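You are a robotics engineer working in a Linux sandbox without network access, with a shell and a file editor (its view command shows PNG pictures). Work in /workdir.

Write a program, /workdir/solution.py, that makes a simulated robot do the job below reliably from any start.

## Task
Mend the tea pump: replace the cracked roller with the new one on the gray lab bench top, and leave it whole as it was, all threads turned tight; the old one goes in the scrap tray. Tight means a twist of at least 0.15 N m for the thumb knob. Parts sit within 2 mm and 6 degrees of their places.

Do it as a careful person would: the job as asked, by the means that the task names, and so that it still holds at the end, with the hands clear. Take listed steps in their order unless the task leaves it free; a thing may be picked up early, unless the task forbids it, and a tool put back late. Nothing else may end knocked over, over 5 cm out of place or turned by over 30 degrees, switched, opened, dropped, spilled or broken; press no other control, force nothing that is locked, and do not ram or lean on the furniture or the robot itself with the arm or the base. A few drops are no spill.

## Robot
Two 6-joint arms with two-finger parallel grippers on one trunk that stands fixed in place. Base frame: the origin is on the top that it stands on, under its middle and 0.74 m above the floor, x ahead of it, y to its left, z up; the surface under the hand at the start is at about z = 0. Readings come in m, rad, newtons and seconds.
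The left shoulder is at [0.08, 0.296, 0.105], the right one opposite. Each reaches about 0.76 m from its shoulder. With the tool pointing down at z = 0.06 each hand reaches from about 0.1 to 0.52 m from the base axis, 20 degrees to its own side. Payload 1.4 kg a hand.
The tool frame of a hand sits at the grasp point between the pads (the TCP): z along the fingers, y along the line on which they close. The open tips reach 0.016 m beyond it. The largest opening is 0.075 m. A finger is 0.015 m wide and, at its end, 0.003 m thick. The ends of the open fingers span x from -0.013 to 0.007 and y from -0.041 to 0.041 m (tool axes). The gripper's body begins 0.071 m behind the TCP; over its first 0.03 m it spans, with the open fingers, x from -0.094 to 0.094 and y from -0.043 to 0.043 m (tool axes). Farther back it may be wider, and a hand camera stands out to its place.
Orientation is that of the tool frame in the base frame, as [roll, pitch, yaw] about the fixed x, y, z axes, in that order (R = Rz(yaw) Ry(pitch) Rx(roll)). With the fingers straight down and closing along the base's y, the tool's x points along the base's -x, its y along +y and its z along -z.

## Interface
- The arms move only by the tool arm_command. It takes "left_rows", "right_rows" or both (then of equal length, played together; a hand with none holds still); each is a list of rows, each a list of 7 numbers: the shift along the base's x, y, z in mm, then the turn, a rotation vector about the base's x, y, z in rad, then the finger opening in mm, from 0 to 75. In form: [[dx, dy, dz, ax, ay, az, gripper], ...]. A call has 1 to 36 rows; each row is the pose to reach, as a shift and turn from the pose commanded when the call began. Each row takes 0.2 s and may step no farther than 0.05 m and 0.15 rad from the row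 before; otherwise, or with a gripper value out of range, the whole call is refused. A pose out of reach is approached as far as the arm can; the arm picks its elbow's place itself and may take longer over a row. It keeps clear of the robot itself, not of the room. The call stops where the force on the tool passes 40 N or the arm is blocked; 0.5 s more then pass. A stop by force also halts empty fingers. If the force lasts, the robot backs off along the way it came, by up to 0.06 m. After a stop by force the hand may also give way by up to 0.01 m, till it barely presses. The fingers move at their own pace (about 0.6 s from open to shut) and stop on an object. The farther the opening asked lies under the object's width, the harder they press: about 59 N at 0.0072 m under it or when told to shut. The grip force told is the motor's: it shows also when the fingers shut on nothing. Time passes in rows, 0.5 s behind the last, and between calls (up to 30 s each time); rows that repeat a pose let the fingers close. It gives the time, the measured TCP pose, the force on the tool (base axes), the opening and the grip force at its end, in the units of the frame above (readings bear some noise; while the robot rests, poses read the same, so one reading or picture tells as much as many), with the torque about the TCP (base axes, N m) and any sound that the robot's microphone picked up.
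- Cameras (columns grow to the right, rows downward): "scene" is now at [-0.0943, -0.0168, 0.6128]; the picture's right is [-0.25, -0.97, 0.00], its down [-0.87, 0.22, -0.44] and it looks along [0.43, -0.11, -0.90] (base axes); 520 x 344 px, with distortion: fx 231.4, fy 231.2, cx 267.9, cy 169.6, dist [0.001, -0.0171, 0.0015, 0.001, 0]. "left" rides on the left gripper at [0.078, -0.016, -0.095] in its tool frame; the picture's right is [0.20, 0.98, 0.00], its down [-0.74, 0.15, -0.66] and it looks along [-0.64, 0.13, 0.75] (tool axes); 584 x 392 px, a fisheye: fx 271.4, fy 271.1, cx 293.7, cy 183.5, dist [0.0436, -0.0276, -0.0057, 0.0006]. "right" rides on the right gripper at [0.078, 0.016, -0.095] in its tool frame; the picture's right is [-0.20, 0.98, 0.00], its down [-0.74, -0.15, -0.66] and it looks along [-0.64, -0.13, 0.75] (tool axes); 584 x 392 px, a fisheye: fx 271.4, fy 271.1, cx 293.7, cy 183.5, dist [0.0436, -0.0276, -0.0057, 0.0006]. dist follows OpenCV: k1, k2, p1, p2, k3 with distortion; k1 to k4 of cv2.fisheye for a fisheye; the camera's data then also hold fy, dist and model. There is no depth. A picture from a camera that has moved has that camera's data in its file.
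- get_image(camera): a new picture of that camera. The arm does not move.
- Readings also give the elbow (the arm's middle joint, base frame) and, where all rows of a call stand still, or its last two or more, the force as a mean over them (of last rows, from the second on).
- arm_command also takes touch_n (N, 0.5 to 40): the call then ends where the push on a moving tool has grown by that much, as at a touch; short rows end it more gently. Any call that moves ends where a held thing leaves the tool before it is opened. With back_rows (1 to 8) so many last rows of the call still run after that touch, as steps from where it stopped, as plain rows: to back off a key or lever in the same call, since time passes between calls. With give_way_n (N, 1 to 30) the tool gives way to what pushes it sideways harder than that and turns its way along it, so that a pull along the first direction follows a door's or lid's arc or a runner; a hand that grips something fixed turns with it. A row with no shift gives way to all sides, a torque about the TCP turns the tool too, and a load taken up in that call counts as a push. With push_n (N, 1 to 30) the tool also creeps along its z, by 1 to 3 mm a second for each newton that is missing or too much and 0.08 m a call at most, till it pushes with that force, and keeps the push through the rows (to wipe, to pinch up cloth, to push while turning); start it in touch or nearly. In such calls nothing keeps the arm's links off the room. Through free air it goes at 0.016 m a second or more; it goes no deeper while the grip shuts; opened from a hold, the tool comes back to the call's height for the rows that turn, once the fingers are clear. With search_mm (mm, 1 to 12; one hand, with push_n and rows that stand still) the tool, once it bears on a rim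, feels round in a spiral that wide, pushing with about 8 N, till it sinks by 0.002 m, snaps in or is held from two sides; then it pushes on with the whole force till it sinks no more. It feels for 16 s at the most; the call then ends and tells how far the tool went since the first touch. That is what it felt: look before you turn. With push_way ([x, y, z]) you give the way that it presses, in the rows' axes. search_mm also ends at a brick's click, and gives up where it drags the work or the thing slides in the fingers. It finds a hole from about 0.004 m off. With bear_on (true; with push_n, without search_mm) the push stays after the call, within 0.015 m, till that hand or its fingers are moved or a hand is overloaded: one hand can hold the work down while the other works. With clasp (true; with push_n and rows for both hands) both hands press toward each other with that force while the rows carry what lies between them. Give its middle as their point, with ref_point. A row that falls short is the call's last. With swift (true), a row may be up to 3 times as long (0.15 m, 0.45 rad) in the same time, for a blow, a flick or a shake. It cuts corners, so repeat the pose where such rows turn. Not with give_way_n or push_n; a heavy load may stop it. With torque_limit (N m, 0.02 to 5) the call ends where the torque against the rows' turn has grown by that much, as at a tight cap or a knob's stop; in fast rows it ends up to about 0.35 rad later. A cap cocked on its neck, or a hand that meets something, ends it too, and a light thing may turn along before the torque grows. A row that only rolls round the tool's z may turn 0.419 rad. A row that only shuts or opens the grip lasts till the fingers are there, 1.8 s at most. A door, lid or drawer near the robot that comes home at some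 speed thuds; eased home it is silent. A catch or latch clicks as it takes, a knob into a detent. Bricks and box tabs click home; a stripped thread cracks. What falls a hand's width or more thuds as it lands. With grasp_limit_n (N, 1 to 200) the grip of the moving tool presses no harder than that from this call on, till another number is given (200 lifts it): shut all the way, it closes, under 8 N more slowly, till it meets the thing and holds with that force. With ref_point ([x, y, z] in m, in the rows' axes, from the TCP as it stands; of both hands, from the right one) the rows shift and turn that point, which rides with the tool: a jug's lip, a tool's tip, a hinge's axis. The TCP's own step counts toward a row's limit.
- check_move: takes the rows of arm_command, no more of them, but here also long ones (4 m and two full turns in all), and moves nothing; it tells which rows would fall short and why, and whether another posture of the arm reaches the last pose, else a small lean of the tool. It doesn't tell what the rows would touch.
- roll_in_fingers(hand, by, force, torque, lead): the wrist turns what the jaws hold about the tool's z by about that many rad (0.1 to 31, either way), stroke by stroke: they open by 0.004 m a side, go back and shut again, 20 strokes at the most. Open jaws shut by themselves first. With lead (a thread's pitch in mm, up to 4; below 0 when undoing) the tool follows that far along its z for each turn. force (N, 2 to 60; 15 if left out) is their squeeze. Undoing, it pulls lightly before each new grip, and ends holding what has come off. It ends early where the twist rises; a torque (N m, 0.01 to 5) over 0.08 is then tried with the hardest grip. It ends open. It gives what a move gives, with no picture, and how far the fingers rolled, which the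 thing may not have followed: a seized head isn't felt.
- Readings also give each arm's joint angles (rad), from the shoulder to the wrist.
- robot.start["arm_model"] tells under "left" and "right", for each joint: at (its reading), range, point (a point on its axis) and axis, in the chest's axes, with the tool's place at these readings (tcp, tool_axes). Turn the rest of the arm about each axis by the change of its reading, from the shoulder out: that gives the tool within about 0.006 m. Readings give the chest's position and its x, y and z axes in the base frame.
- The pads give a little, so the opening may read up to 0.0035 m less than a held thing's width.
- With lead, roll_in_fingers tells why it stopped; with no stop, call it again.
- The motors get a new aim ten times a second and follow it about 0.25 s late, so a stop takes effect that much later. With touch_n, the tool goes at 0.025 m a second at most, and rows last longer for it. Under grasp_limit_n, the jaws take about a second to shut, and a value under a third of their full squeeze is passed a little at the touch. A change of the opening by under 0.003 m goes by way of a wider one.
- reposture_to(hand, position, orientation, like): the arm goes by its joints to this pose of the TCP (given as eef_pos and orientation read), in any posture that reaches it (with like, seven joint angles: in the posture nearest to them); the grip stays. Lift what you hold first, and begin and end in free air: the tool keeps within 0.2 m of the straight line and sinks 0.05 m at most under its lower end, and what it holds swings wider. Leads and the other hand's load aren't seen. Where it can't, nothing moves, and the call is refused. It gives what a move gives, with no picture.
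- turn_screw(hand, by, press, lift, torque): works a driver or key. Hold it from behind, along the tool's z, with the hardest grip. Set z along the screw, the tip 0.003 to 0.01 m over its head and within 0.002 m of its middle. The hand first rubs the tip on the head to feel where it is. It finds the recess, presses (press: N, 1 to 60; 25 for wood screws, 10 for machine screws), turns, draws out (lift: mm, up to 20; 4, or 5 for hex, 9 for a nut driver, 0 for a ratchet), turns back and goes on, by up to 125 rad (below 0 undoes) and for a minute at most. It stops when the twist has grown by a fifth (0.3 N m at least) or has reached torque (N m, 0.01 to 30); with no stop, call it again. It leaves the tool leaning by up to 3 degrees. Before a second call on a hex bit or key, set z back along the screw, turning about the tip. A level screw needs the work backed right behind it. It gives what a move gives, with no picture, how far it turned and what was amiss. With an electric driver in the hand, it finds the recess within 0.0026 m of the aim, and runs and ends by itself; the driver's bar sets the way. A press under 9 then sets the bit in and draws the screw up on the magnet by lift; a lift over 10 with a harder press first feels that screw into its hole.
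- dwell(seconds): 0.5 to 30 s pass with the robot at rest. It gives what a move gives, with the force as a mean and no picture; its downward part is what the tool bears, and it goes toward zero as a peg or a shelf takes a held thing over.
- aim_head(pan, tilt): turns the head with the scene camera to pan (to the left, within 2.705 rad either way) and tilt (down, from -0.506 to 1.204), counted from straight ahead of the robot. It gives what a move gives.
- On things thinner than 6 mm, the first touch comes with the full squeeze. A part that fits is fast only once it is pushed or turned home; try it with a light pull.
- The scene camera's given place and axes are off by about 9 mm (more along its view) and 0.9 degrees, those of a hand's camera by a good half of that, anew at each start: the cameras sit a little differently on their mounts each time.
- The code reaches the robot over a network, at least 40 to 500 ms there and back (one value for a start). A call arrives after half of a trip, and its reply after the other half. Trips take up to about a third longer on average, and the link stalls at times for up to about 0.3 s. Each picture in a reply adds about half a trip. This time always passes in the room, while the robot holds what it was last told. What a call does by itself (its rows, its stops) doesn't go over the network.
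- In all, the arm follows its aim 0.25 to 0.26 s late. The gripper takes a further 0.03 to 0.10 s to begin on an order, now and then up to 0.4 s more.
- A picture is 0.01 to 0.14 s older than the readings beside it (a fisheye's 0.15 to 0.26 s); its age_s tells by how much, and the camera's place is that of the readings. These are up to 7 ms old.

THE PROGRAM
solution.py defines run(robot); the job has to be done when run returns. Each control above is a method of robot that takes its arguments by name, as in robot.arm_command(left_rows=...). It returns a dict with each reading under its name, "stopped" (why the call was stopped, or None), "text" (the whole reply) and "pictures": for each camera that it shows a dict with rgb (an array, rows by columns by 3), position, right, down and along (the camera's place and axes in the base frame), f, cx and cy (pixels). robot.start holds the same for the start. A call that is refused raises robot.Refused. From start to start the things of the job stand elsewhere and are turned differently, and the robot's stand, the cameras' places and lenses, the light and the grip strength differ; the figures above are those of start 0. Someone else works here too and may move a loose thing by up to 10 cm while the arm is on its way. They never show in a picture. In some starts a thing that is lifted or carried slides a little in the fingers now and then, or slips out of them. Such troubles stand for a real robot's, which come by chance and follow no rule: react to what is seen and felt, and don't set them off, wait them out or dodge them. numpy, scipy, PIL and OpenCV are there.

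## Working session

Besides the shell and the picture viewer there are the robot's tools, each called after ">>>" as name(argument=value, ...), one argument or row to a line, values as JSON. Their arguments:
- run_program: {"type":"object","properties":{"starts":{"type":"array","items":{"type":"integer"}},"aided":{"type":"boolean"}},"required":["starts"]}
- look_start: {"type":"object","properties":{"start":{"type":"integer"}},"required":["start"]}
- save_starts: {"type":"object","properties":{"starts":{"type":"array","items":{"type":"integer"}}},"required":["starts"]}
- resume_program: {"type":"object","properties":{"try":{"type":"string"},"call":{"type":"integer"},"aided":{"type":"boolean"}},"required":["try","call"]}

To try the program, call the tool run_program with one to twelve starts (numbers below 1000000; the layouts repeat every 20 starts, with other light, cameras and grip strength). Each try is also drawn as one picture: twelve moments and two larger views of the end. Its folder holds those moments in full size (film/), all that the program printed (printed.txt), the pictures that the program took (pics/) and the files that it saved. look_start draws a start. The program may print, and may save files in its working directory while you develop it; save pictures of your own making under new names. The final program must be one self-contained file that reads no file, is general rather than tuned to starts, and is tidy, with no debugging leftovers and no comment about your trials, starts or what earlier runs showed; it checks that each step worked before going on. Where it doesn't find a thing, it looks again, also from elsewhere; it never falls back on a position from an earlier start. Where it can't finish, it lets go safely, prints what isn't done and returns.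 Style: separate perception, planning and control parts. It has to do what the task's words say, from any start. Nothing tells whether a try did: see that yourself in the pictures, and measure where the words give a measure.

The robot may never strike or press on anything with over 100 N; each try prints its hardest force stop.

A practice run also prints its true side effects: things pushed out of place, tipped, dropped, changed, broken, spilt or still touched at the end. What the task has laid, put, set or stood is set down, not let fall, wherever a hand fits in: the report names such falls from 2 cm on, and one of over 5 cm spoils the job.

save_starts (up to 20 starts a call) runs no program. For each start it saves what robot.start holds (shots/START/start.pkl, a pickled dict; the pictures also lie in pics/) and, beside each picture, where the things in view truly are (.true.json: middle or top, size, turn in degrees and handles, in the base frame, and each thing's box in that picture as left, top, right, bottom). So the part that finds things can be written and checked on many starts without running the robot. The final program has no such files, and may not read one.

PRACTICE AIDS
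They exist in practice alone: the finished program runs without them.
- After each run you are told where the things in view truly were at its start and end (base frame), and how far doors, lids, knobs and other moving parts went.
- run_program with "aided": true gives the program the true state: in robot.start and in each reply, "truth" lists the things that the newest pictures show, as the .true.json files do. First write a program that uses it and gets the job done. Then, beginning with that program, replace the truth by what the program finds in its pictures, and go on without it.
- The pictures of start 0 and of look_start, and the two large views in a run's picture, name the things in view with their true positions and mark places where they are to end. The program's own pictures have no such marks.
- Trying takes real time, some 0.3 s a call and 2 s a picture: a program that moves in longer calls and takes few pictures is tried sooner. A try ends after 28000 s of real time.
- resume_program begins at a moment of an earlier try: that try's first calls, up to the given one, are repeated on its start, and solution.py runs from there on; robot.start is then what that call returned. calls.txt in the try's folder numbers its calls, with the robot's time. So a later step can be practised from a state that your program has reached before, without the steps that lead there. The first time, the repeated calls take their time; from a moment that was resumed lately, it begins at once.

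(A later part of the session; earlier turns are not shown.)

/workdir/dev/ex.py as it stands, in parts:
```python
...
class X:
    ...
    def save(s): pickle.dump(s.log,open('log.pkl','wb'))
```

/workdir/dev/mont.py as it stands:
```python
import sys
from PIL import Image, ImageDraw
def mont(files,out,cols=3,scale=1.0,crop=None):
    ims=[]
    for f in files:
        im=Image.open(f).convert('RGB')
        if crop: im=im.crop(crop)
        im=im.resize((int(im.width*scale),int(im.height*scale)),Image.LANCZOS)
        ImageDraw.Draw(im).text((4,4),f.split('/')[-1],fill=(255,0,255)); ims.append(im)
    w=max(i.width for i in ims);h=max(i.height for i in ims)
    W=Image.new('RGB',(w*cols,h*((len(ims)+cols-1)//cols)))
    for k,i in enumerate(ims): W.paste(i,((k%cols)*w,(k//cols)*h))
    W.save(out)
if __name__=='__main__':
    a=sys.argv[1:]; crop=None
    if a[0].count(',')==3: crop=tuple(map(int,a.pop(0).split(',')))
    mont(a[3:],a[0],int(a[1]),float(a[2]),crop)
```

>>> run_program(
  starts=[8],
  aided=true,
)

```text
start 8: the program ran to its end; ended at 316 s after 239 calls; force stops 0; side effects: none; picture: runs/004_start8/film.png
truly, at the start (base frame, m): roller middle [0.402, 0.085, 0.012], turned 115.0 degrees; rotor disc middle [0.285, -0.025, 0.093], turned -90.0 degrees; bearing bridge middle [0.285, -0.025, 0.112], turned -90.0 degrees; thumb knob middle [0.285, 0.031, 0.123], turned -90.0 degrees; thumb knob middle [0.285, -0.081, 0.123], turned -90.0 degrees; cracked roller middle [0.266, -0.025, 0.077], turned -90.0 degrees; scrap tray top [0.253, -0.182, 0.004], turned -76.0 degrees; sample cup middle [0.435, -0.333, 0.049], turned -90.0 degrees; cup lid middle [0.33, -0.327, 0.007], turned -90.0 degrees; sample cup middle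 [0.435, -0.408, 0.049], turned -90.0 degrees; cup lid middle [0.243, -0.327, 0.007], turned -90.0 degrees; sample cup middle [0.435, -0.483, 0.049], turned -90.0 degrees; scrap tray middle [0.253, -0.182, 0.013], turned -76.0 degrees; sample cup middle [0.435, -0.558, 0.049], turned -90.0 degrees; tasting board middle [0.285, -0.545, 0.016], turned -90.0 degrees; leaflet middle [0.581, -0.056, 0.133], turned -85.0 degrees
truly, at the end (base frame, m): roller middle [0.402, 0.085, 0.012], turned 115.0 degrees; roller middle [0.294, -0.041, 0.077], turned -90.0 degrees; roller middle [0.294, -0.009, 0.077], turned -90.0 degrees; rotor disc middle [0.285, -0.025, 0.093], turned -90.0 degrees; bearing bridge middle [0.285, -0.025, 0.112], turned -90.0 degrees; shaft collar middle [0.285, -0.025, 0.102], turned -90.0 degrees; thumb knob middle [0.285, 0.031, 0.123], turned -90.0 degrees; thumb knob middle [0.285, -0.081, 0.123], turned -90.0 degrees; cracked roller middle [0.266, -0.025, 0.077], turned -90.0 degrees; scrap tray top [0.253, -0.182, 0.004], turned -76.0 degrees; cup lid middle [0.243, -0.327, 0.007], turned -90.0 degrees; cup lid middle [0.33, -0.327, 0.007], turned -90.0 degrees; scrap tray middle [0.253, -0.182, 0.013], turned -76.0 degrees; sample cup middle [0.435, -0.333, 0.049], turned -90.0 degrees; sample cup middle [0.435, -0.408, 0.049], turned -90.0 degrees; sample cup middle [0.435, -0.483, 0.049], turned -90.0 degrees
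] [-1.2, 0.2, 0.5]
5 -1 [0.159, 0.185, 0.0, 1.763, 1.199, 1.569, 0.152] [0.3293, 0.2498, 0.09] [-0.7, -0.7, -0.4]
5 -1 [0.157, 0.185, 0.0, 1.763, 1.199, 1.562, 0.152] [0.329, 0.2491, 0.0901] [0.9, -0.2, -0.8]
5 -1 [0.159, 0.185, 0.0, 1.763, 1.199, 1.562, 0.152] [0.329, 0.2489, 0.0901] [-0.4, -0.2, 0.2]
5 1 [0.159, 0.185, 0.0, 1.763, 1.199, 1.562, 0.152] [0.329, 0.2489, 0.0901] [0.1, 1.3, -0.7]
5 1 [0.159, 0.185, 0.0, 1.763, 1.199, 1.564, 0.152] [0.3291, 0.2488, 0.0901] [1.2, 0.1, 0.9]
5 1 [0.159, 0.185, 0.0, 1.763, 1.199, 1.564, 0.152] [0.3291, 0.249, 0.0901] [-0.1, -0.2, -0.6]
6 1 [0.157, 0.185, 0.0, 1.763, 1.199, 1.564, 0.155] [0.3291, 0.249, 0.0901] [-0.5, 0.3, -0.2]
6 1 [0.157, 0.185, 0.0, 1.763, 1.199, 1.564, 0.155] [0.3291, 0.249, 0.0901] [-0.2, -0.8, 0.4]
6 1 [0.157, 0.185, 0.0, 1.763, 1.199, 1.564, 0.159] [0.3291, 0.2489, 0.0901] [0.8, 0.2, 0.1]
6 1 [0.157, 0.185, 0.0, 1.763, 1.199, 1.564, 0.162] [0.3291, 0.2489, 0.0901] [-0.5, -0.4, -0.5]
6 1 [0.157, 0.185, 0.0, 1.763, 1.199, 1.564, 0.166] [0.3291, 0.2487, 0.0901] [0.2, -0.4, -0.4]
6 1 [0.157, 0.185, 0.0, 1.763, 1.199, 1.564, 0.169] [0.3291, 0.2486, 0.0901] [0.6, -1.0, 0.1]
6 1 [0.157, 0.185, 0.0, 1.763, 1.199, 1.564, 0.173] [0.3295, 0.2486, 0.0902] [0.1, -0.5, 0.5]
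6 -1 [0.157, 0.185, 0.0, 1.763, 1.199, 1.564, 0.173] [0.3295, 0.2486, 0.0902] [0.9, 0.0, 0.4]
6 -1 [0.157, 0.185, 0.0, 1.763, 1.199, 1.564, 0.173] [0.3294, 0.2486, 0.0901] [1.3, 0.1, 0.6]
6 -1 [0.157, 0.187, 0.0, 1.763, 1.199, 1.564, 0.173] [0.3294, 0.2484, 0.0901] [-0.6, -0.6, 0.6]
6 -1 [0.159, 0.185, 0.0, 1.763, 1.199, 1.564, 0.168] [0.3294, 0.2483, 0.0901] [0.2, -0.2, 0.6]
6 -1 [0.159, 0.185, 0.0, 1.763, 1.199, 1.564, 0.168] [0.3294, 0.2483, 0.0901] [-0.7, 0.2, -0.7]
6 -1 [0.159, 0.185, 0.0, 1.763, 1.199, 1.564, 0.161] [0.3294, 0.2487, 0.0902] [0.2, -1.2, -0.6]
6 -1 [0.159, 0.185, 0.0, 1.763, 1.199, 1.564, 0.154] [0.3294, 0.2489, 0.0902] [3.0, -0.1, 0.2]
6 -1 [0.157, 0.185, 0.0, 1.763, 1.199, 1.564, 0.154] [0.3291, 0.2492, 0.0901] [0.3, 0.2, -0.2]
6 -1 [0.155, 0.185, 0.0, 1.763, 1.199, 1.564, 0.148] [0.3294, 0.2499, 0.0899] [-2.0, -0.5, -0.7]
6 -1 [0.157, 0.187, 0.0, 1.763, 1.199, 1.564, 0.143] [0.3294, 0.25, 0.0899] [-2.0, -0.3, -1.6]
6 1 [0.157, 0.185, 0.0, 1.763, 1.199, 1.564, 0.143] [0.3293, 0.2496, 0.0899] [-0.3, -0.3, -0.5]
6 1 [0.155, 0.185, 0.0, 1.763, 1.199, 1.564, 0.145] [0.3294, 0.2499, 0.0899] [1.0, 0.5, 0.3]
6 1 [0.157, 0.185, 0.0, 1.763, 1.199, 1.564, 0.145] [0.3294, 0.2497, 0.0899] [0.2, 0.9, -0.8]
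233.06155157089233
```

```bash
cd /workdir; cat runs/004*/printed.txt | tail -128
```

```text
go left [ 0.2298 -0.0123  0.1748] err [-1.8 -0.5  0.3] [ 0.06 -0.13 -0.07] None [-0.9, 1.3, -0.8]
go left [0.2887 0.0595 0.1623] err [ 1.6 -2.1 -1.1] [-0.38 -0.14 -0.7 ] None [0.0, -0.7, 0.9]
go left [ 0.2369 -0.0309  0.1688] err [-1.5  2.1  1.8] [-0.23  0.43  0.81] None [-0.1, 0.8, -0.6]
go left [0.2584 0.0464 0.17  ] err [ 1.6 -2.4 -2. ] [ 0.21 -0.48 -0.75] None [1.0, -1.2, -0.5]
go left [0.24 0.3  0.17] err [0.6 1.9 0.8] [ 0.32 -0.23  0.61] None [1.3, -0.3, 0.9]
155.48069667816162
go left [0.33 0.25 0.09] err [-4.2  0.3  1.2] [ 0.09  0.63 -0.32] None [-1.9, 0.1, -1.6]
0 1 [0.159, 0.18, 0.0, 1.765, 1.206, 1.571, 0.155] [0.3271, 0.2502, 0.0913] [-3.3, 0.7, -1.2]
0 1 [0.159, 0.18, 0.0, 1.765, 1.206, 1.571, 0.155] [0.3273, 0.2502, 0.0913] [-1.6, 0.0, -0.7]
0 1 [0.162, 0.18, 0.0, 1.765, 1.204, 1.571, 0.157] [0.327, 0.2494, 0.0912] [-1.1, 1.1, 0.6]
0 1 [0.162, 0.183, 0.0, 1.765, 1.201, 1.567, 0.152] [0.3281, 0.2488, 0.0906] [4.5, -0.1, 0.2]
0 1 [0.164, 0.183, 0.0, 1.765, 1.201, 1.567, 0.152] [0.3279, 0.248, 0.0904] [-0.5, 0.5, 0.2]
0 1 [0.164, 0.183, 0.0, 1.765, 1.201, 1.567, 0.152] [0.3279, 0.248, 0.0904] [0.3, -0.3, 0.6]
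0 1 [0.171, 0.183, 0.0, 1.765, 1.203, 1.567, 0.152] [0.3277, 0.2466, 0.0903] [0.4, -0.1, 0.0]
0 -1 [0.169, 0.183, 0.0, 1.763, 1.203, 1.567, 0.154] [0.3276, 0.2469, 0.0903] [0.1, 0.1, 1.1]
0 -1 [0.169, 0.183, 0.0, 1.763, 1.203, 1.567, 0.154] [0.3278, 0.2467, 0.0903] [-1.0, 0.6, -1.1]
0 -1 [0.168, 0.185, 0.0, 1.763, 1.203, 1.567, 0.152] [0.3281, 0.2473, 0.0904] [-1.1, 0.5, -0.4]
0 -1 [0.166, 0.183, 0.0, 1.763, 1.201, 1.567, 0.155] [0.328, 0.248, 0.0905] [-0.6, 0.6, 0.2]
0 -1 [0.166, 0.183, 0.0, 1.763, 1.203, 1.567, 0.155] [0.328, 0.2479, 0.0905] [0.0, 0.2, -0.3]
0 -1 [0.164, 0.185, 0.0, 1.763, 1.201, 1.567, 0.155] [0.3284, 0.2483, 0.0904] [-0.7, -0.4, 0.9]
0 -1 [0.162, 0.185, 0.0, 1.763, 1.203, 1.567, 0.154] [0.3284, 0.2487, 0.0904] [-2.5, -0.6, -1.8]
0 -1 [0.162, 0.185, 0.0, 1.763, 1.201, 1.567, 0.154] [0.3286, 0.2488, 0.0904] [1.0, 0.8, 0.0]
0 -1 [0.159, 0.185, 0.0, 1.763, 1.201, 1.567, 0.155] [0.3288, 0.2498, 0.0903] [0.5, -1.2, 0.1]
0 -1 [0.159, 0.185, 0.0, 1.763, 1.201, 1.567, 0.157] [0.3288, 0.2498, 0.0903] [0.3, -0.5, -0.2]
0 1 [0.159, 0.185, 0.0, 1.763, 1.201, 1.567, 0.157] [0.3288, 0.2498, 0.0904] [-1.3, 0.6, -0.5]
0 1 [0.159, 0.185, 0.0, 1.763, 1.201, 1.567, 0.157] [0.3289, 0.2498, 0.0904] [0.2, -0.8, -0.7]
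0 1 [0.159, 0.185, 0.0, 1.763, 1.201, 1.567, 0.157] [0.3288, 0.2495, 0.0904] [-0.1, 0.2, 0.1]
1 1 [0.161, 0.185, 0.0, 1.763, 1.199, 1.567, 0.157] [0.329, 0.2493, 0.0902] [0.0, -0.8, 0.3]
1 1 [0.161, 0.185, 0.0, 1.763, 1.199, 1.567, 0.157] [0.329, 0.2494, 0.0903] [0.7, -1.4, 0.0]
1 1 [0.161, 0.185, 0.0, 1.765, 1.196, 1.567, 0.157] [0.3294, 0.249, 0.0897] [0.3, -0.2, 0.5]
1 1 [0.159, 0.188, 0.0, 1.763, 1.199, 1.569, 0.155] [0.3289, 0.2496, 0.0893] [3.1, -0.5, 1.0]
1 1 [0.161, 0.188, 0.0, 1.763, 1.199, 1.569, 0.157] [0.3287, 0.2492, 0.089] [-0.3, 0.1, 0.1]
1 1 [0.162, 0.188, 0.0, 1.765, 1.197, 1.569, 0.157] [0.329, 0.249, 0.0888] [0.0, -0.3, 0.6]
1 1 [0.159, 0.195, 0.0, 1.763, 1.199, 1.564, 0.154] [0.329, 0.2489, 0.0872] [-0.7, 0.0, -0.2]
1 -1 [0.161, 0.195, 0.0, 1.763, 1.199, 1.566, 0.155] [0.3289, 0.2485, 0.0873] [2.5, -0.2, 0.1]
1 -1 [0.159, 0.195, 0.0, 1.763, 1.199, 1.564, 0.154] [0.3291, 0.249, 0.0872] [-0.5, -0.3, -0.3]
1 -1 [0.159, 0.195, 0.0, 1.763, 1.199, 1.564, 0.154] [0.3288, 0.2489, 0.0873] [-0.2, 0.3, -0.3]
1 -1 [0.159, 0.195, 0.0, 1.763, 1.199, 1.564, 0.154] [0.3288, 0.2489, 0.0873] [-0.3, -0.3, -1.2]
1 -1 [0.159, 0.192, 0.0, 1.763, 1.199, 1.564, 0.154] [0.3287, 0.2487, 0.0882] [0.3, -0.2, -0.4]
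1 -1 [0.159, 0.192, 0.0, 1.763, 1.199, 1.564, 0.154] [0.3287, 0.2487, 0.0882] [1.0, -0.6, -0.7]
1 -1 [0.159, 0.192, 0.0, 1.763, 1.199, 1.564, 0.154] [0.3286, 0.2488, 0.0883] [0.0, 0.4, 0.2]
1 -1 [0.159, 0.192, 0.0, 1.763, 1.199, 1.564, 0.154] [0.3286, 0.2488, 0.0883] [-0.1, 0.6, -0.7]
1 -1 [0.159, 0.188, 0.0, 1.763, 1.199, 1.564, 0.154] [0.329, 0.2489, 0.0892] [0.1, -0.6, -1.0]
1 -1 [0.157, 0.185, 0.0, 1.763, 1.197, 1.564, 0.154] [0.3291, 0.2491, 0.0898] [0.5, 0.4, 0.4]
1 1 [0.159, 0.185, 0.0, 1.763, 1.197, 1.564, 0.154] [0.329, 0.2487, 0.0898] [1.3, -0.7, 0.5]
1 1 [0.159, 0.185, 0.0, 1.763, 1.199, 1.564, 0.154] [0.329, 0.2488, 0.0899] [0.0, -1.0, -0.4]
1 1 [0.159, 0.185, 0.0, 1.763, 1.199, 1.564, 0.154] [0.3289, 0.2489, 0.0899] [0.0, -0.2, -0.3]
3 1 [0.159, 0.185, 0.0, 1.765, 1.199, 1.564, 0.154] [0.3286, 0.2489, 0.0898] [1.6, 0.3, 1.0]
3 1 [0.159, 0.185, 0.0, 1.765, 1.199, 1.564, 0.154] [0.3286, 0.2489, 0.0897] [1.3, -0.7, -0.5]
3 1 [0.161, 0.187, 0.0, 1.766, 1.204, 1.566, 0.155] [0.3266, 0.249, 0.089] [-0.8, 0.4, -0.4]
3 1 [0.161, 0.185, 0.0, 1.768, 1.201, 1.566, 0.155] [0.327, 0.2488, 0.0888] [1.6, 0.6, 1.5]
3 1 [0.161, 0.185, 0.0, 1.77, 1.201, 1.566, 0.154] [0.3264, 0.2491, 0.0885] [0.5, 0.2, 1.1]
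3 1 [0.161, 0.185, 0.0, 1.77, 1.203, 1.566, 0.154] [0.3264, 0.2491, 0.0885] [0.7, 0.4, -0.1]
3 1 [0.161, 0.185, 0.0, 1.773, 1.201, 1.566, 0.154] [0.3257, 0.2492, 0.0878] [0.7, 0.0, 0.7]
3 -1 [0.159, 0.185, 0.0, 1.773, 1.201, 1.566, 0.154] [0.3257, 0.2496, 0.0878] [-1.1, 0.2, 0.3]
3 -1 [0.159, 0.185, 0.0, 1.773, 1.201, 1.566, 0.154] [0.3257, 0.2495, 0.0878] [0.2, -0.7, -0.3]
3 -1 [0.161, 0.185, 0.0, 1.773, 1.201, 1.566, 0.155] [0.3255, 0.2491, 0.088] [-0.6, -0.5, -0.3]
3 -1 [0.159, 0.187, 0.0, 1.768, 1.201, 1.566, 0.154] [0.3269, 0.2493, 0.0887] [-0.6, 0.0, -0.1]
3 -1 [0.159, 0.187, 0.0, 1.768, 1.201, 1.566, 0.154] [0.327, 0.2493, 0.0887] [-0.6, -0.2, -0.6]
3 -1 [0.161, 0.185, 0.0, 1.768, 1.199, 1.564, 0.154] [0.3273, 0.249, 0.0888] [0.1, -0.4, 0.0]
3 -1 [0.159, 0.185, 0.0, 1.768, 1.199, 1.564, 0.154] [0.3274, 0.2494, 0.0887] [0.6, -0.7, 0.2]
3 -1 [0.159, 0.187, 0.0, 1.763, 1.201, 1.564, 0.154] [0.3286, 0.2492, 0.0898] [-0.8, -0.4, -0.8]
3 -1 [0.159, 0.187, 0.0, 1.763, 1.201, 1.564, 0.154] [0.3286, 0.2492, 0.0899] [-1.5, -0.5, -0.8]
3 -1 [0.159, 0.185, 0.0, 1.761, 1.201, 1.564, 0.154] [0.3293, 0.2488, 0.0903] [-0.4, -0.3, -1.1]
3 1 [0.159, 0.185, 0.0, 1.761, 1.199, 1.564, 0.154] [0.3293, 0.2487, 0.0902] [0.3, 0.0, -1.0]
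3 1 [0.161, 0.187, 0.0, 1.761, 1.201, 1.566, 0.154] [0.3293, 0.2487, 0.0902] [-0.5, 0.7, 0.4]
3 1 [0.161, 0.185, 0.0, 1.761, 1.201, 1.564, 0.154] [0.3293, 0.2487, 0.0902] [0.5, 0.1, -0.2]
4 1 [0.159, 0.185, 0.0, 1.761, 1.199, 1.564, 0.154] [0.3291, 0.2488, 0.0901] [0.9, 0.0, 0.8]
4 1 [0.161, 0.185, 0.0, 1.761, 1.204, 1.566, 0.154] [0.3278, 0.249, 0.0906] [3.0, -0.1, 0.6]
4 1 [0.159, 0.185, 0.0, 1.761, 1.206, 1.566, 0.154] [0.3274, 0.2494, 0.0907] [-0.3, -0.3, 0.4]
4 1 [0.159, 0.185, 0.0, 1.761, 1.213, 1.566, 0.154] [0.3261, 0.2496, 0.0908] [-0.9, 0.2, -0.4]
4 1 [0.157, 0.187, 0.0, 1.761, 1.218, 1.566, 0.154] [0.3252, 0.2503, 0.0911] [-2.4, 0.5, -0.5]
4 1 [0.162, 0.185, 0.0, 1.761, 1.218, 1.566, 0.154] [0.3244, 0.2492, 0.0915] [3.0, 0.6, 1.0]
4 1 [0.157, 0.185, 0.0, 1.763, 1.227, 1.566, 0.152] [0.3229, 0.2507, 0.0914] [0.0, 0.4, 0.5]
4 -1 [0.159, 0.185, 0.0, 1.763, 1.227, 1.566, 0.154] [0.3229, 0.2504, 0.0914] [0.2, -0.4, -0.3]
4 -1 [0.159, 0.185, 0.0, 1.763, 1.222, 1.564, 0.154] [0.3236, 0.2502, 0.0913] [1.9, 0.0, 0.8]
4 -1 [0.157, 0.187, 0.0, 1.761, 1.223, 1.566, 0.152] [0.3237, 0.2505, 0.0913] [-0.8, -0.5, -0.8]
4 -1 [0.157, 0.187, 0.0, 1.761, 1.22, 1.564, 0.152] [0.3242, 0.2503, 0.0912] [-0.8, -0.1, 0.0]
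4 -1 [0.157, 0.187, 0.0, 1.761, 1.218, 1.564, 0.152] [0.3247, 0.2504, 0.0911] [-1.6, 0.2, -1.2]
4 -1 [0.159, 0.183, 0.0, 1.763, 1.204, 1.567, 0.154] [0.3278, 0.2495, 0.0909] [1.9, 0.1, 0.7]
4 -1 [0.159, 0.185, 0.0, 1.761, 1.206, 1.567, 0.152] [0.3278, 0.2494, 0.0909] [-0.9, -0.8, -1.1]
4 -1 [0.157, 0.183, 0.0, 1.763, 1.197, 1.567, 0.152] [0.3296, 0.2496, 0.0903] [0.6, -0.6, 0.8]
4 -1 [0.159, 0.185, 0.0, 1.761, 1.199, 1.567, 0.152] [0.3296, 0.2494, 0.0903] [-1.3, -0.8, 0.4]
4 -1 [0.159, 0.185, 0.0, 1.763, 1.19, 1.567, 0.152] [0.3315, 0.2491, 0.09] [-0.6, -0.4, -0.3]
4 1 [0.159, 0.183, 0.0, 1.763, 1.19, 1.567, 0.152] [0.3313, 0.2493, 0.09] [0.9, -1.3, 0.4]
4 1 [0.161, 0.185, 0.0, 1.763, 1.196, 1.567, 0.154] [0.3299, 0.249, 0.0902] [-1.3, 0.6, -0.2]
4 1 [0.159, 0.183, 0.0, 1.763, 1.196, 1.567, 0.152] [0.33, 0.2493, 0.0903] [-0.1, 0.4, 0.0]
5 1 [0.157, 0.183, 0.0, 1.763, 1.196, 1.567, 0.15] [0.33, 0.2499, 0.0901] [0.4, 0.4, 0.6]
5 1 [0.157, 0.183, 0.0, 1.763, 1.196, 1.567, 0.152] [0.3299, 0.2499, 0.0901] [0.2, 0.1, -0.1]
5 1 [0.159, 0.185, 0.0, 1.763, 1.197, 1.576, 0.152] [0.3299, 0.2512, 0.09] [-1.3, 0.3, -1.0]
5 1 [0.157, 0.183, 0.0, 1.763, 1.197, 1.576, 0.15] [0.33, 0.2517, 0.09] [-0.6, 0.3, -0.4]
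5 1 [0.157, 0.185, 0.0, 1.763, 1.199, 1.581, 0.152] [0.3298, 0.2525, 0.09] [-1.6, 0.4, 0.3]
5 1 [0.157, 0.183, 0.0, 1.765, 1.196, 1.587, 0.152] [0.3302, 0.253, 0.0899] [1.4, -0.2, 0.7]
5 1 [0.157, 0.183, 0.0, 1.765, 1.196, 1.587, 0.152] [0.3299, 0.2531, 0.09] [0.9, -0.9, -0.3]
5 -1 [0.157, 0.183, 0.0, 1.765, 1.196, 1.587, 0.152] [0.3299, 0.2531, 0.09] [-0.2, -0.3, -0.5]
5 -1 [0.157, 0.183, 0.0, 1.763, 1.197, 1.585, 0.152] [0.3297, 0.2529, 0.0901] [-0.8, 0.3, 0.4]
5 -1 [0.159, 0.183, 0.0, 1.765, 1.197, 1.587, 0.152] [0.3298, 0.2527, 0.0901] [0.0, 0.0, -0.5]
5 -1 [0.157, 0.183, 0.0, 1.763, 1.197, 1.58, 0.152] [0.3298, 0.252, 0.09] [0.2, -1.2, -0.6]
5 -1 [0.159, 0.183, 0.0, 1.763, 1.199, 1.58, 0.152] [0.3293, 0.2516, 0.0902] [-0.3, 0.7, 0.7]
5 -1 [0.159, 0.185, 0.0, 1.763, 1.199, 1.574, 0.152] [0.3294, 0.2509, 0.0901] [-1.0, 0.7, -0.7]
5 -1 [0.157, 0.187, 0.0, 1.761, 1.199, 1.569, 0.152] [0.3293, 0.2501, 0.09] [-1.2, 0.2, 0.5]
5 -1 [0.159, 0.185, 0.0, 1.763, 1.199, 1.569, 0.152] [0.3293, 0.2498, 0.09] [-0.7, -0.7, -0.4]
5 -1 [0.157, 0.185, 0.0, 1.763, 1.199, 1.562, 0.152] [0.329, 0.2491, 0.0901] [0.9, -0.2, -0.8]
5 -1 [0.159, 0.185, 0.0, 1.763, 1.199, 1.562, 0.152] [0.329, 0.2489, 0.0901] [-0.4, -0.2, 0.2]
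5 1 [0.159, 0.185, 0.0, 1.763, 1.199, 1.562, 0.152] [0.329, 0.2489, 0.0901] [0.1, 1.3, -0.7]
5 1 [0.159, 0.185, 0.0, 1.763, 1.199, 1.564, 0.152] [0.3291, 0.2488, 0.0901] [1.2, 0.1, 0.9]
5 1 [0.159, 0.185, 0.0, 1.763, 1.199, 1.564, 0.152] [0.3291, 0.249, 0.0901] [-0.1, -0.2, -0.6]
6 1 [0.157, 0.185, 0.0, 1.763, 1.199, 1.564, 0.155] [0.3291, 0.249, 0.0901] [-0.5, 0.3, -0.2]
6 1 [0.157, 0.185, 0.0, 1.763, 1.199, 1.564, 0.155] [0.3291, 0.249, 0.0901] [-0.2, -0.8, 0.4]
6 1 [0.157, 0.185, 0.0, 1.763, 1.199, 1.564, 0.159] [0.3291, 0.2489, 0.0901] [0.8, 0.2, 0.1]
6 1 [0.157, 0.185, 0.0, 1.763, 1.199, 1.564, 0.162] [0.3291, 0.2489, 0.0901] [-0.5, -0.4, -0.5]
6 1 [0.157, 0.185, 0.0, 1.763, 1.199, 1.564, 0.166] [0.3291, 0.2487, 0.0901] [0.2, -0.4, -0.4]
6 1 [0.157, 0.185, 0.0, 1.763, 1.199, 1.564, 0.169] [0.3291, 0.2486, 0.0901] [0.6, -1.0, 0.1]
6 1 [0.157, 0.185, 0.0, 1.763, 1.199, 1.564, 0.173] [0.3295, 0.2486, 0.0902] [0.1, -0.5, 0.5]
6 -1 [0.157, 0.185, 0.0, 1.763, 1.199, 1.564, 0.173] [0.3295, 0.2486, 0.0902] [0.9, 0.0, 0.4]
6 -1 [0.157, 0.185, 0.0, 1.763, 1.199, 1.564, 0.173] [0.3294, 0.2486, 0.0901] [1.3, 0.1, 0.6]
6 -1 [0.157, 0.187, 0.0, 1.763, 1.199, 1.564, 0.173] [0.3294, 0.2484, 0.0901] [-0.6, -0.6, 0.6]
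6 -1 [0.159, 0.185, 0.0, 1.763, 1.199, 1.564, 0.168] [0.3294, 0.2483, 0.0901] [0.2, -0.2, 0.6]
6 -1 [0.159, 0.185, 0.0, 1.763, 1.199, 1.564, 0.168] [0.3294, 0.2483, 0.0901] [-0.7, 0.2, -0.7]
6 -1 [0.159, 0.185, 0.0, 1.763, 1.199, 1.564, 0.161] [0.3294, 0.2487, 0.0902] [0.2, -1.2, -0.6]
6 -1 [0.159, 0.185, 0.0, 1.763, 1.199, 1.564, 0.154] [0.3294, 0.2489, 0.0902] [3.0, -0.1, 0.2]
6 -1 [0.157, 0.185, 0.0, 1.763, 1.199, 1.564, 0.154] [0.3291, 0.2492, 0.0901] [0.3, 0.2, -0.2]
6 -1 [0.155, 0.185, 0.0, 1.763, 1.199, 1.564, 0.148] [0.3294, 0.2499, 0.0899] [-2.0, -0.5, -0.7]
6 -1 [0.157, 0.187, 0.0, 1.763, 1.199, 1.564, 0.143] [0.3294, 0.25, 0.0899] [-2.0, -0.3, -1.6]
6 1 [0.157, 0.185, 0.0, 1.763, 1.199, 1.564, 0.143] [0.3293, 0.2496, 0.0899] [-0.3, -0.3, -0.5]
6 1 [0.155, 0.185, 0.0, 1.763, 1.199, 1.564, 0.145] [0.3294, 0.2499, 0.0899] [1.0, 0.5, 0.3]
6 1 [0.157, 0.185, 0.0, 1.763, 1.199, 1.564, 0.145] [0.3294, 0.2497, 0.0899] [0.2, 0.9, -0.8]
233.06155157089233
```

```bash
cd /workdir; ls runs/004_start8/pics/*.png | wc -l; F=$(ls runs/004_start8/pics/*right.png | sed -n 2,13p); python3 dev/mont.py v/a.png 3 1 $F;  F=$(ls runs/004_start8/pics/*right.png | sed -n '2p;4,6p'); python3 dev/mont.py 150,100,450,320 v/b.png 2 3 $F; python3 -c "
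from PIL import Image
import numpy as np
a=np.array(Image.open('v/b.png')).astype(float); Image.fromarray(np.clip(a*2,0,255).astype('uint8')).save('v/b.png')"
```

```text
57
```

View /workdir/v/a.png

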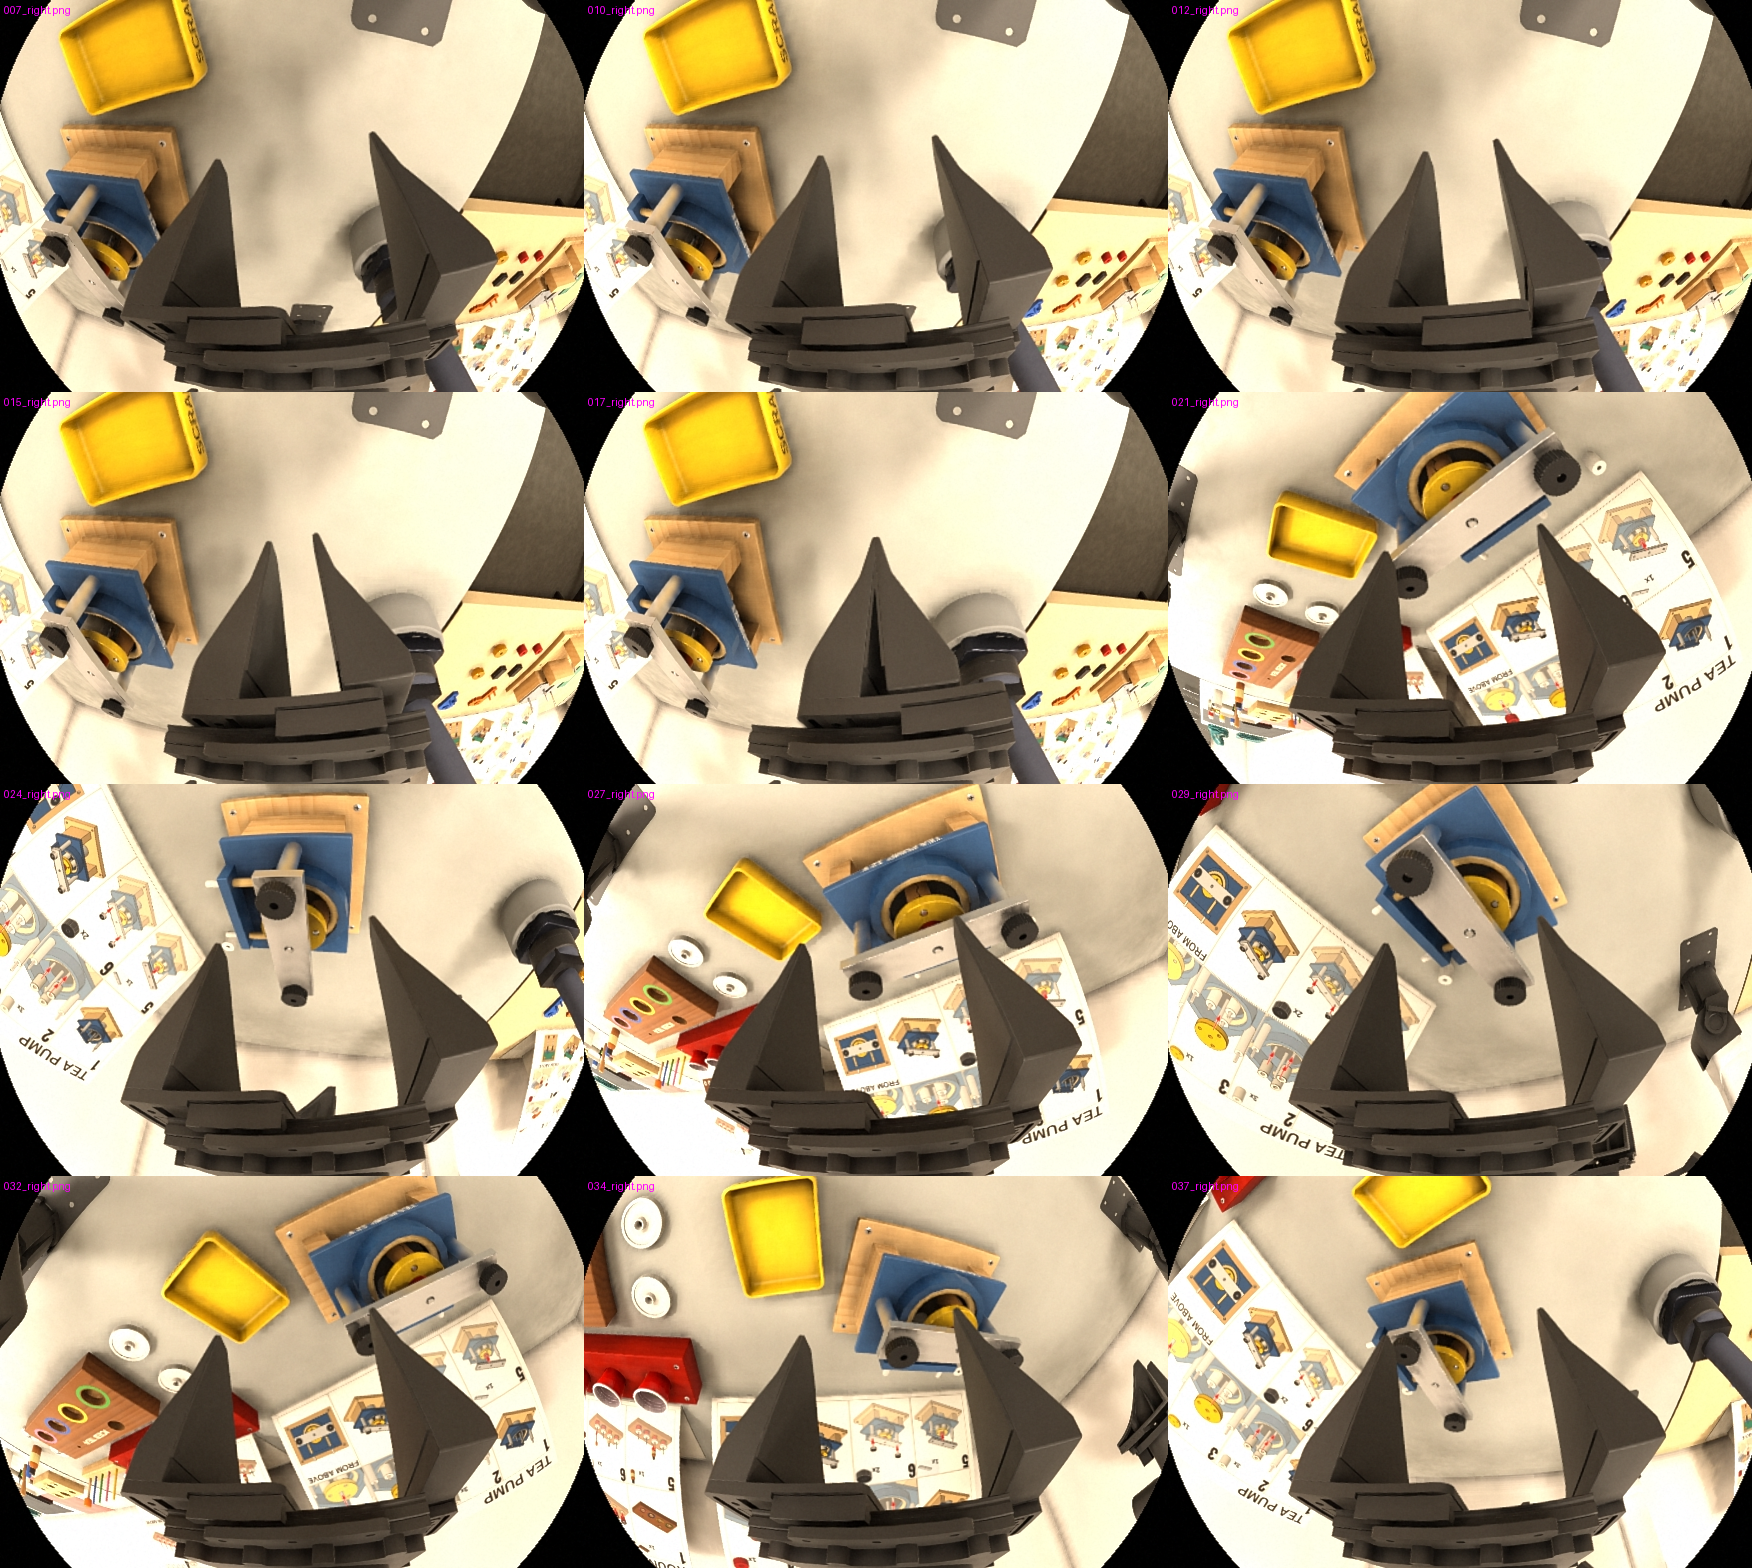

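View /workdir/v/b.png

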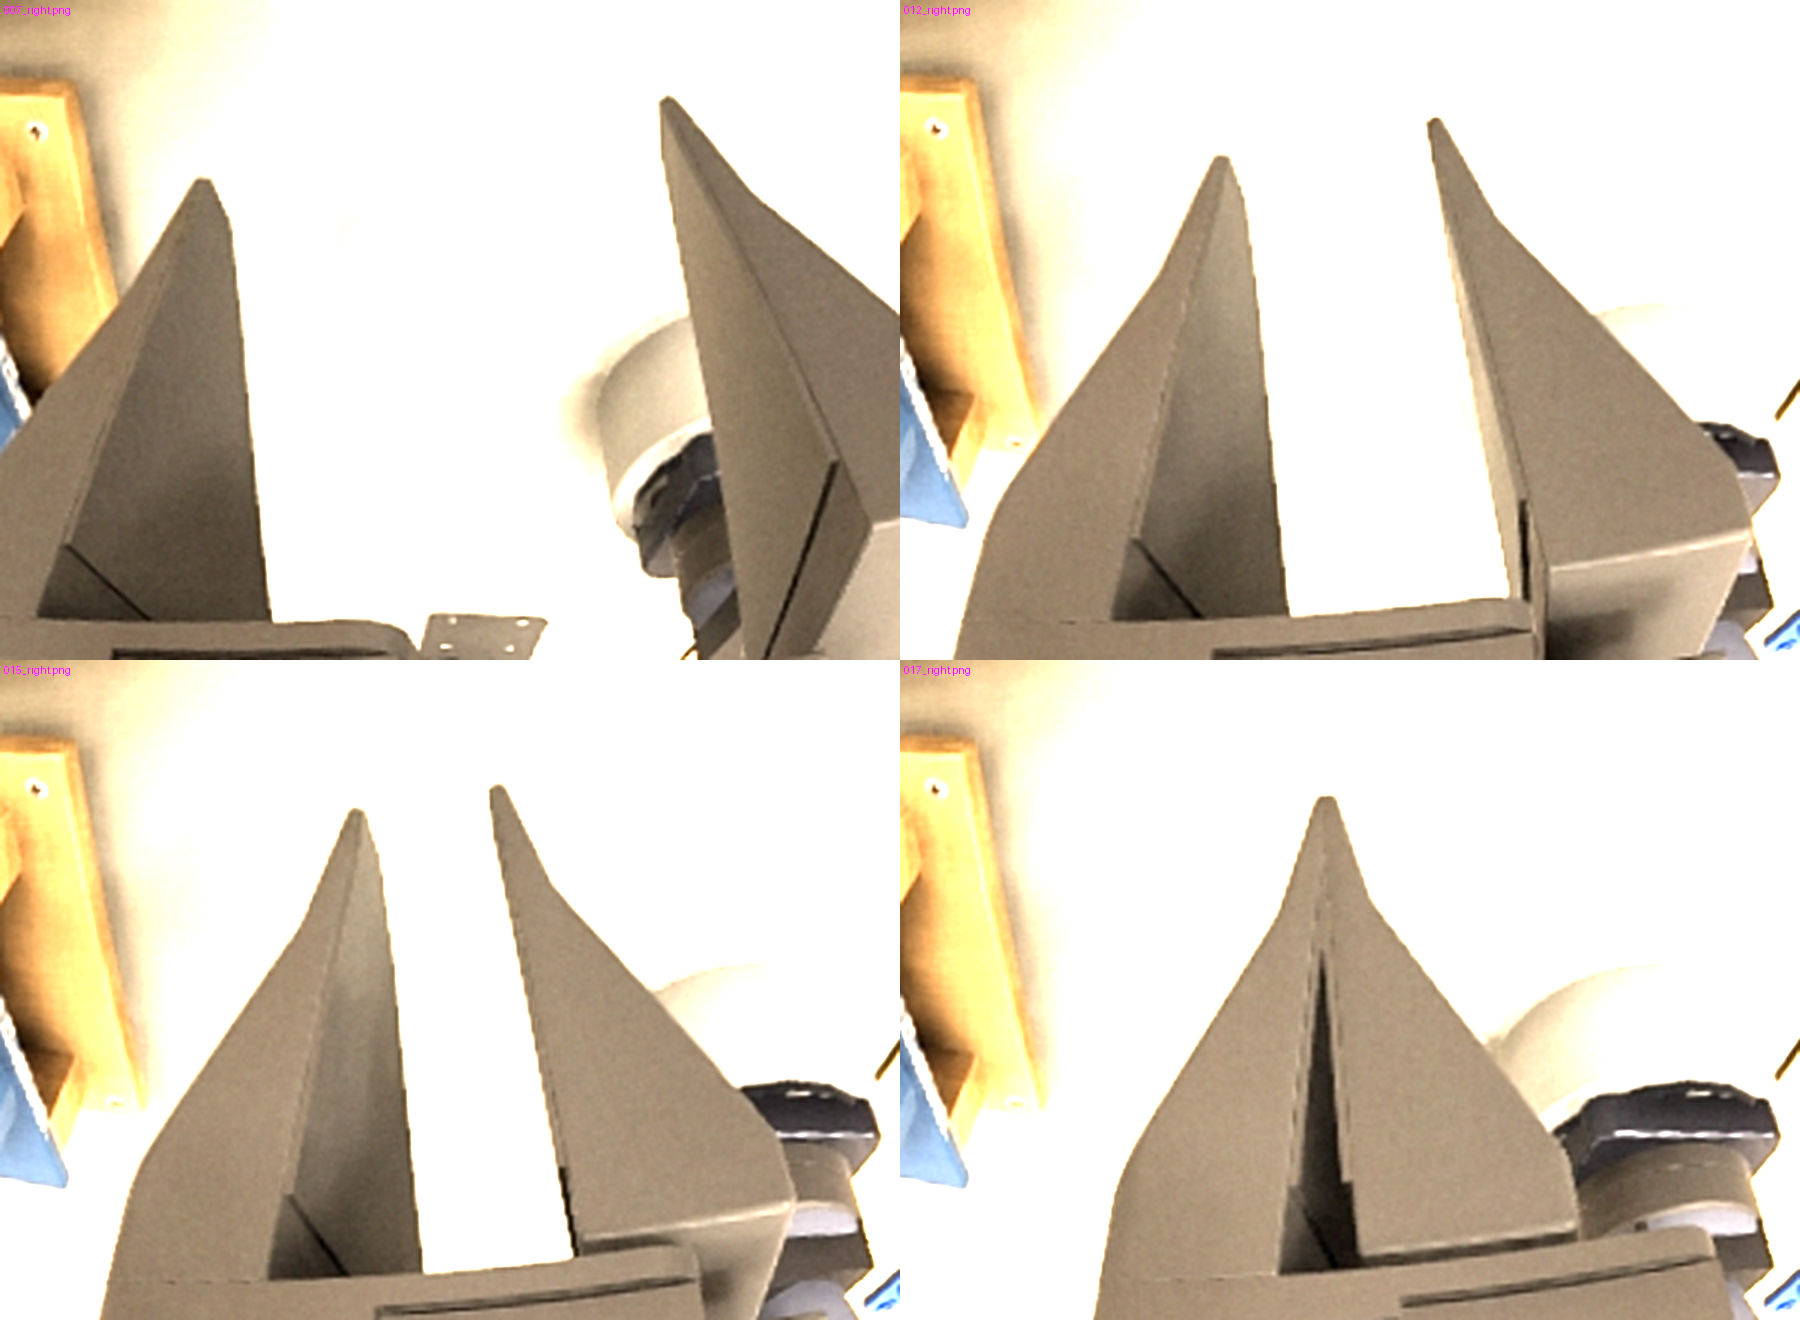

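```bash
cd /workdir; python3 -c "
from PIL import Image
W=Image.new('RGB',(1920,1920))
for k,(f,x,y) in enumerate([('024',180,0),('029',170,0),('034',210,0),('017',0,90)]):
    W.paste(Image.open(f'runs/004_start8/pics/{f}_right.png').crop((x,y,x+240,y+240)).resize((960,960),Image.BICUBIC),((k%2)*960,(k//2)*960))
W.save('v/a.png')"
```

```text
(no output)
```

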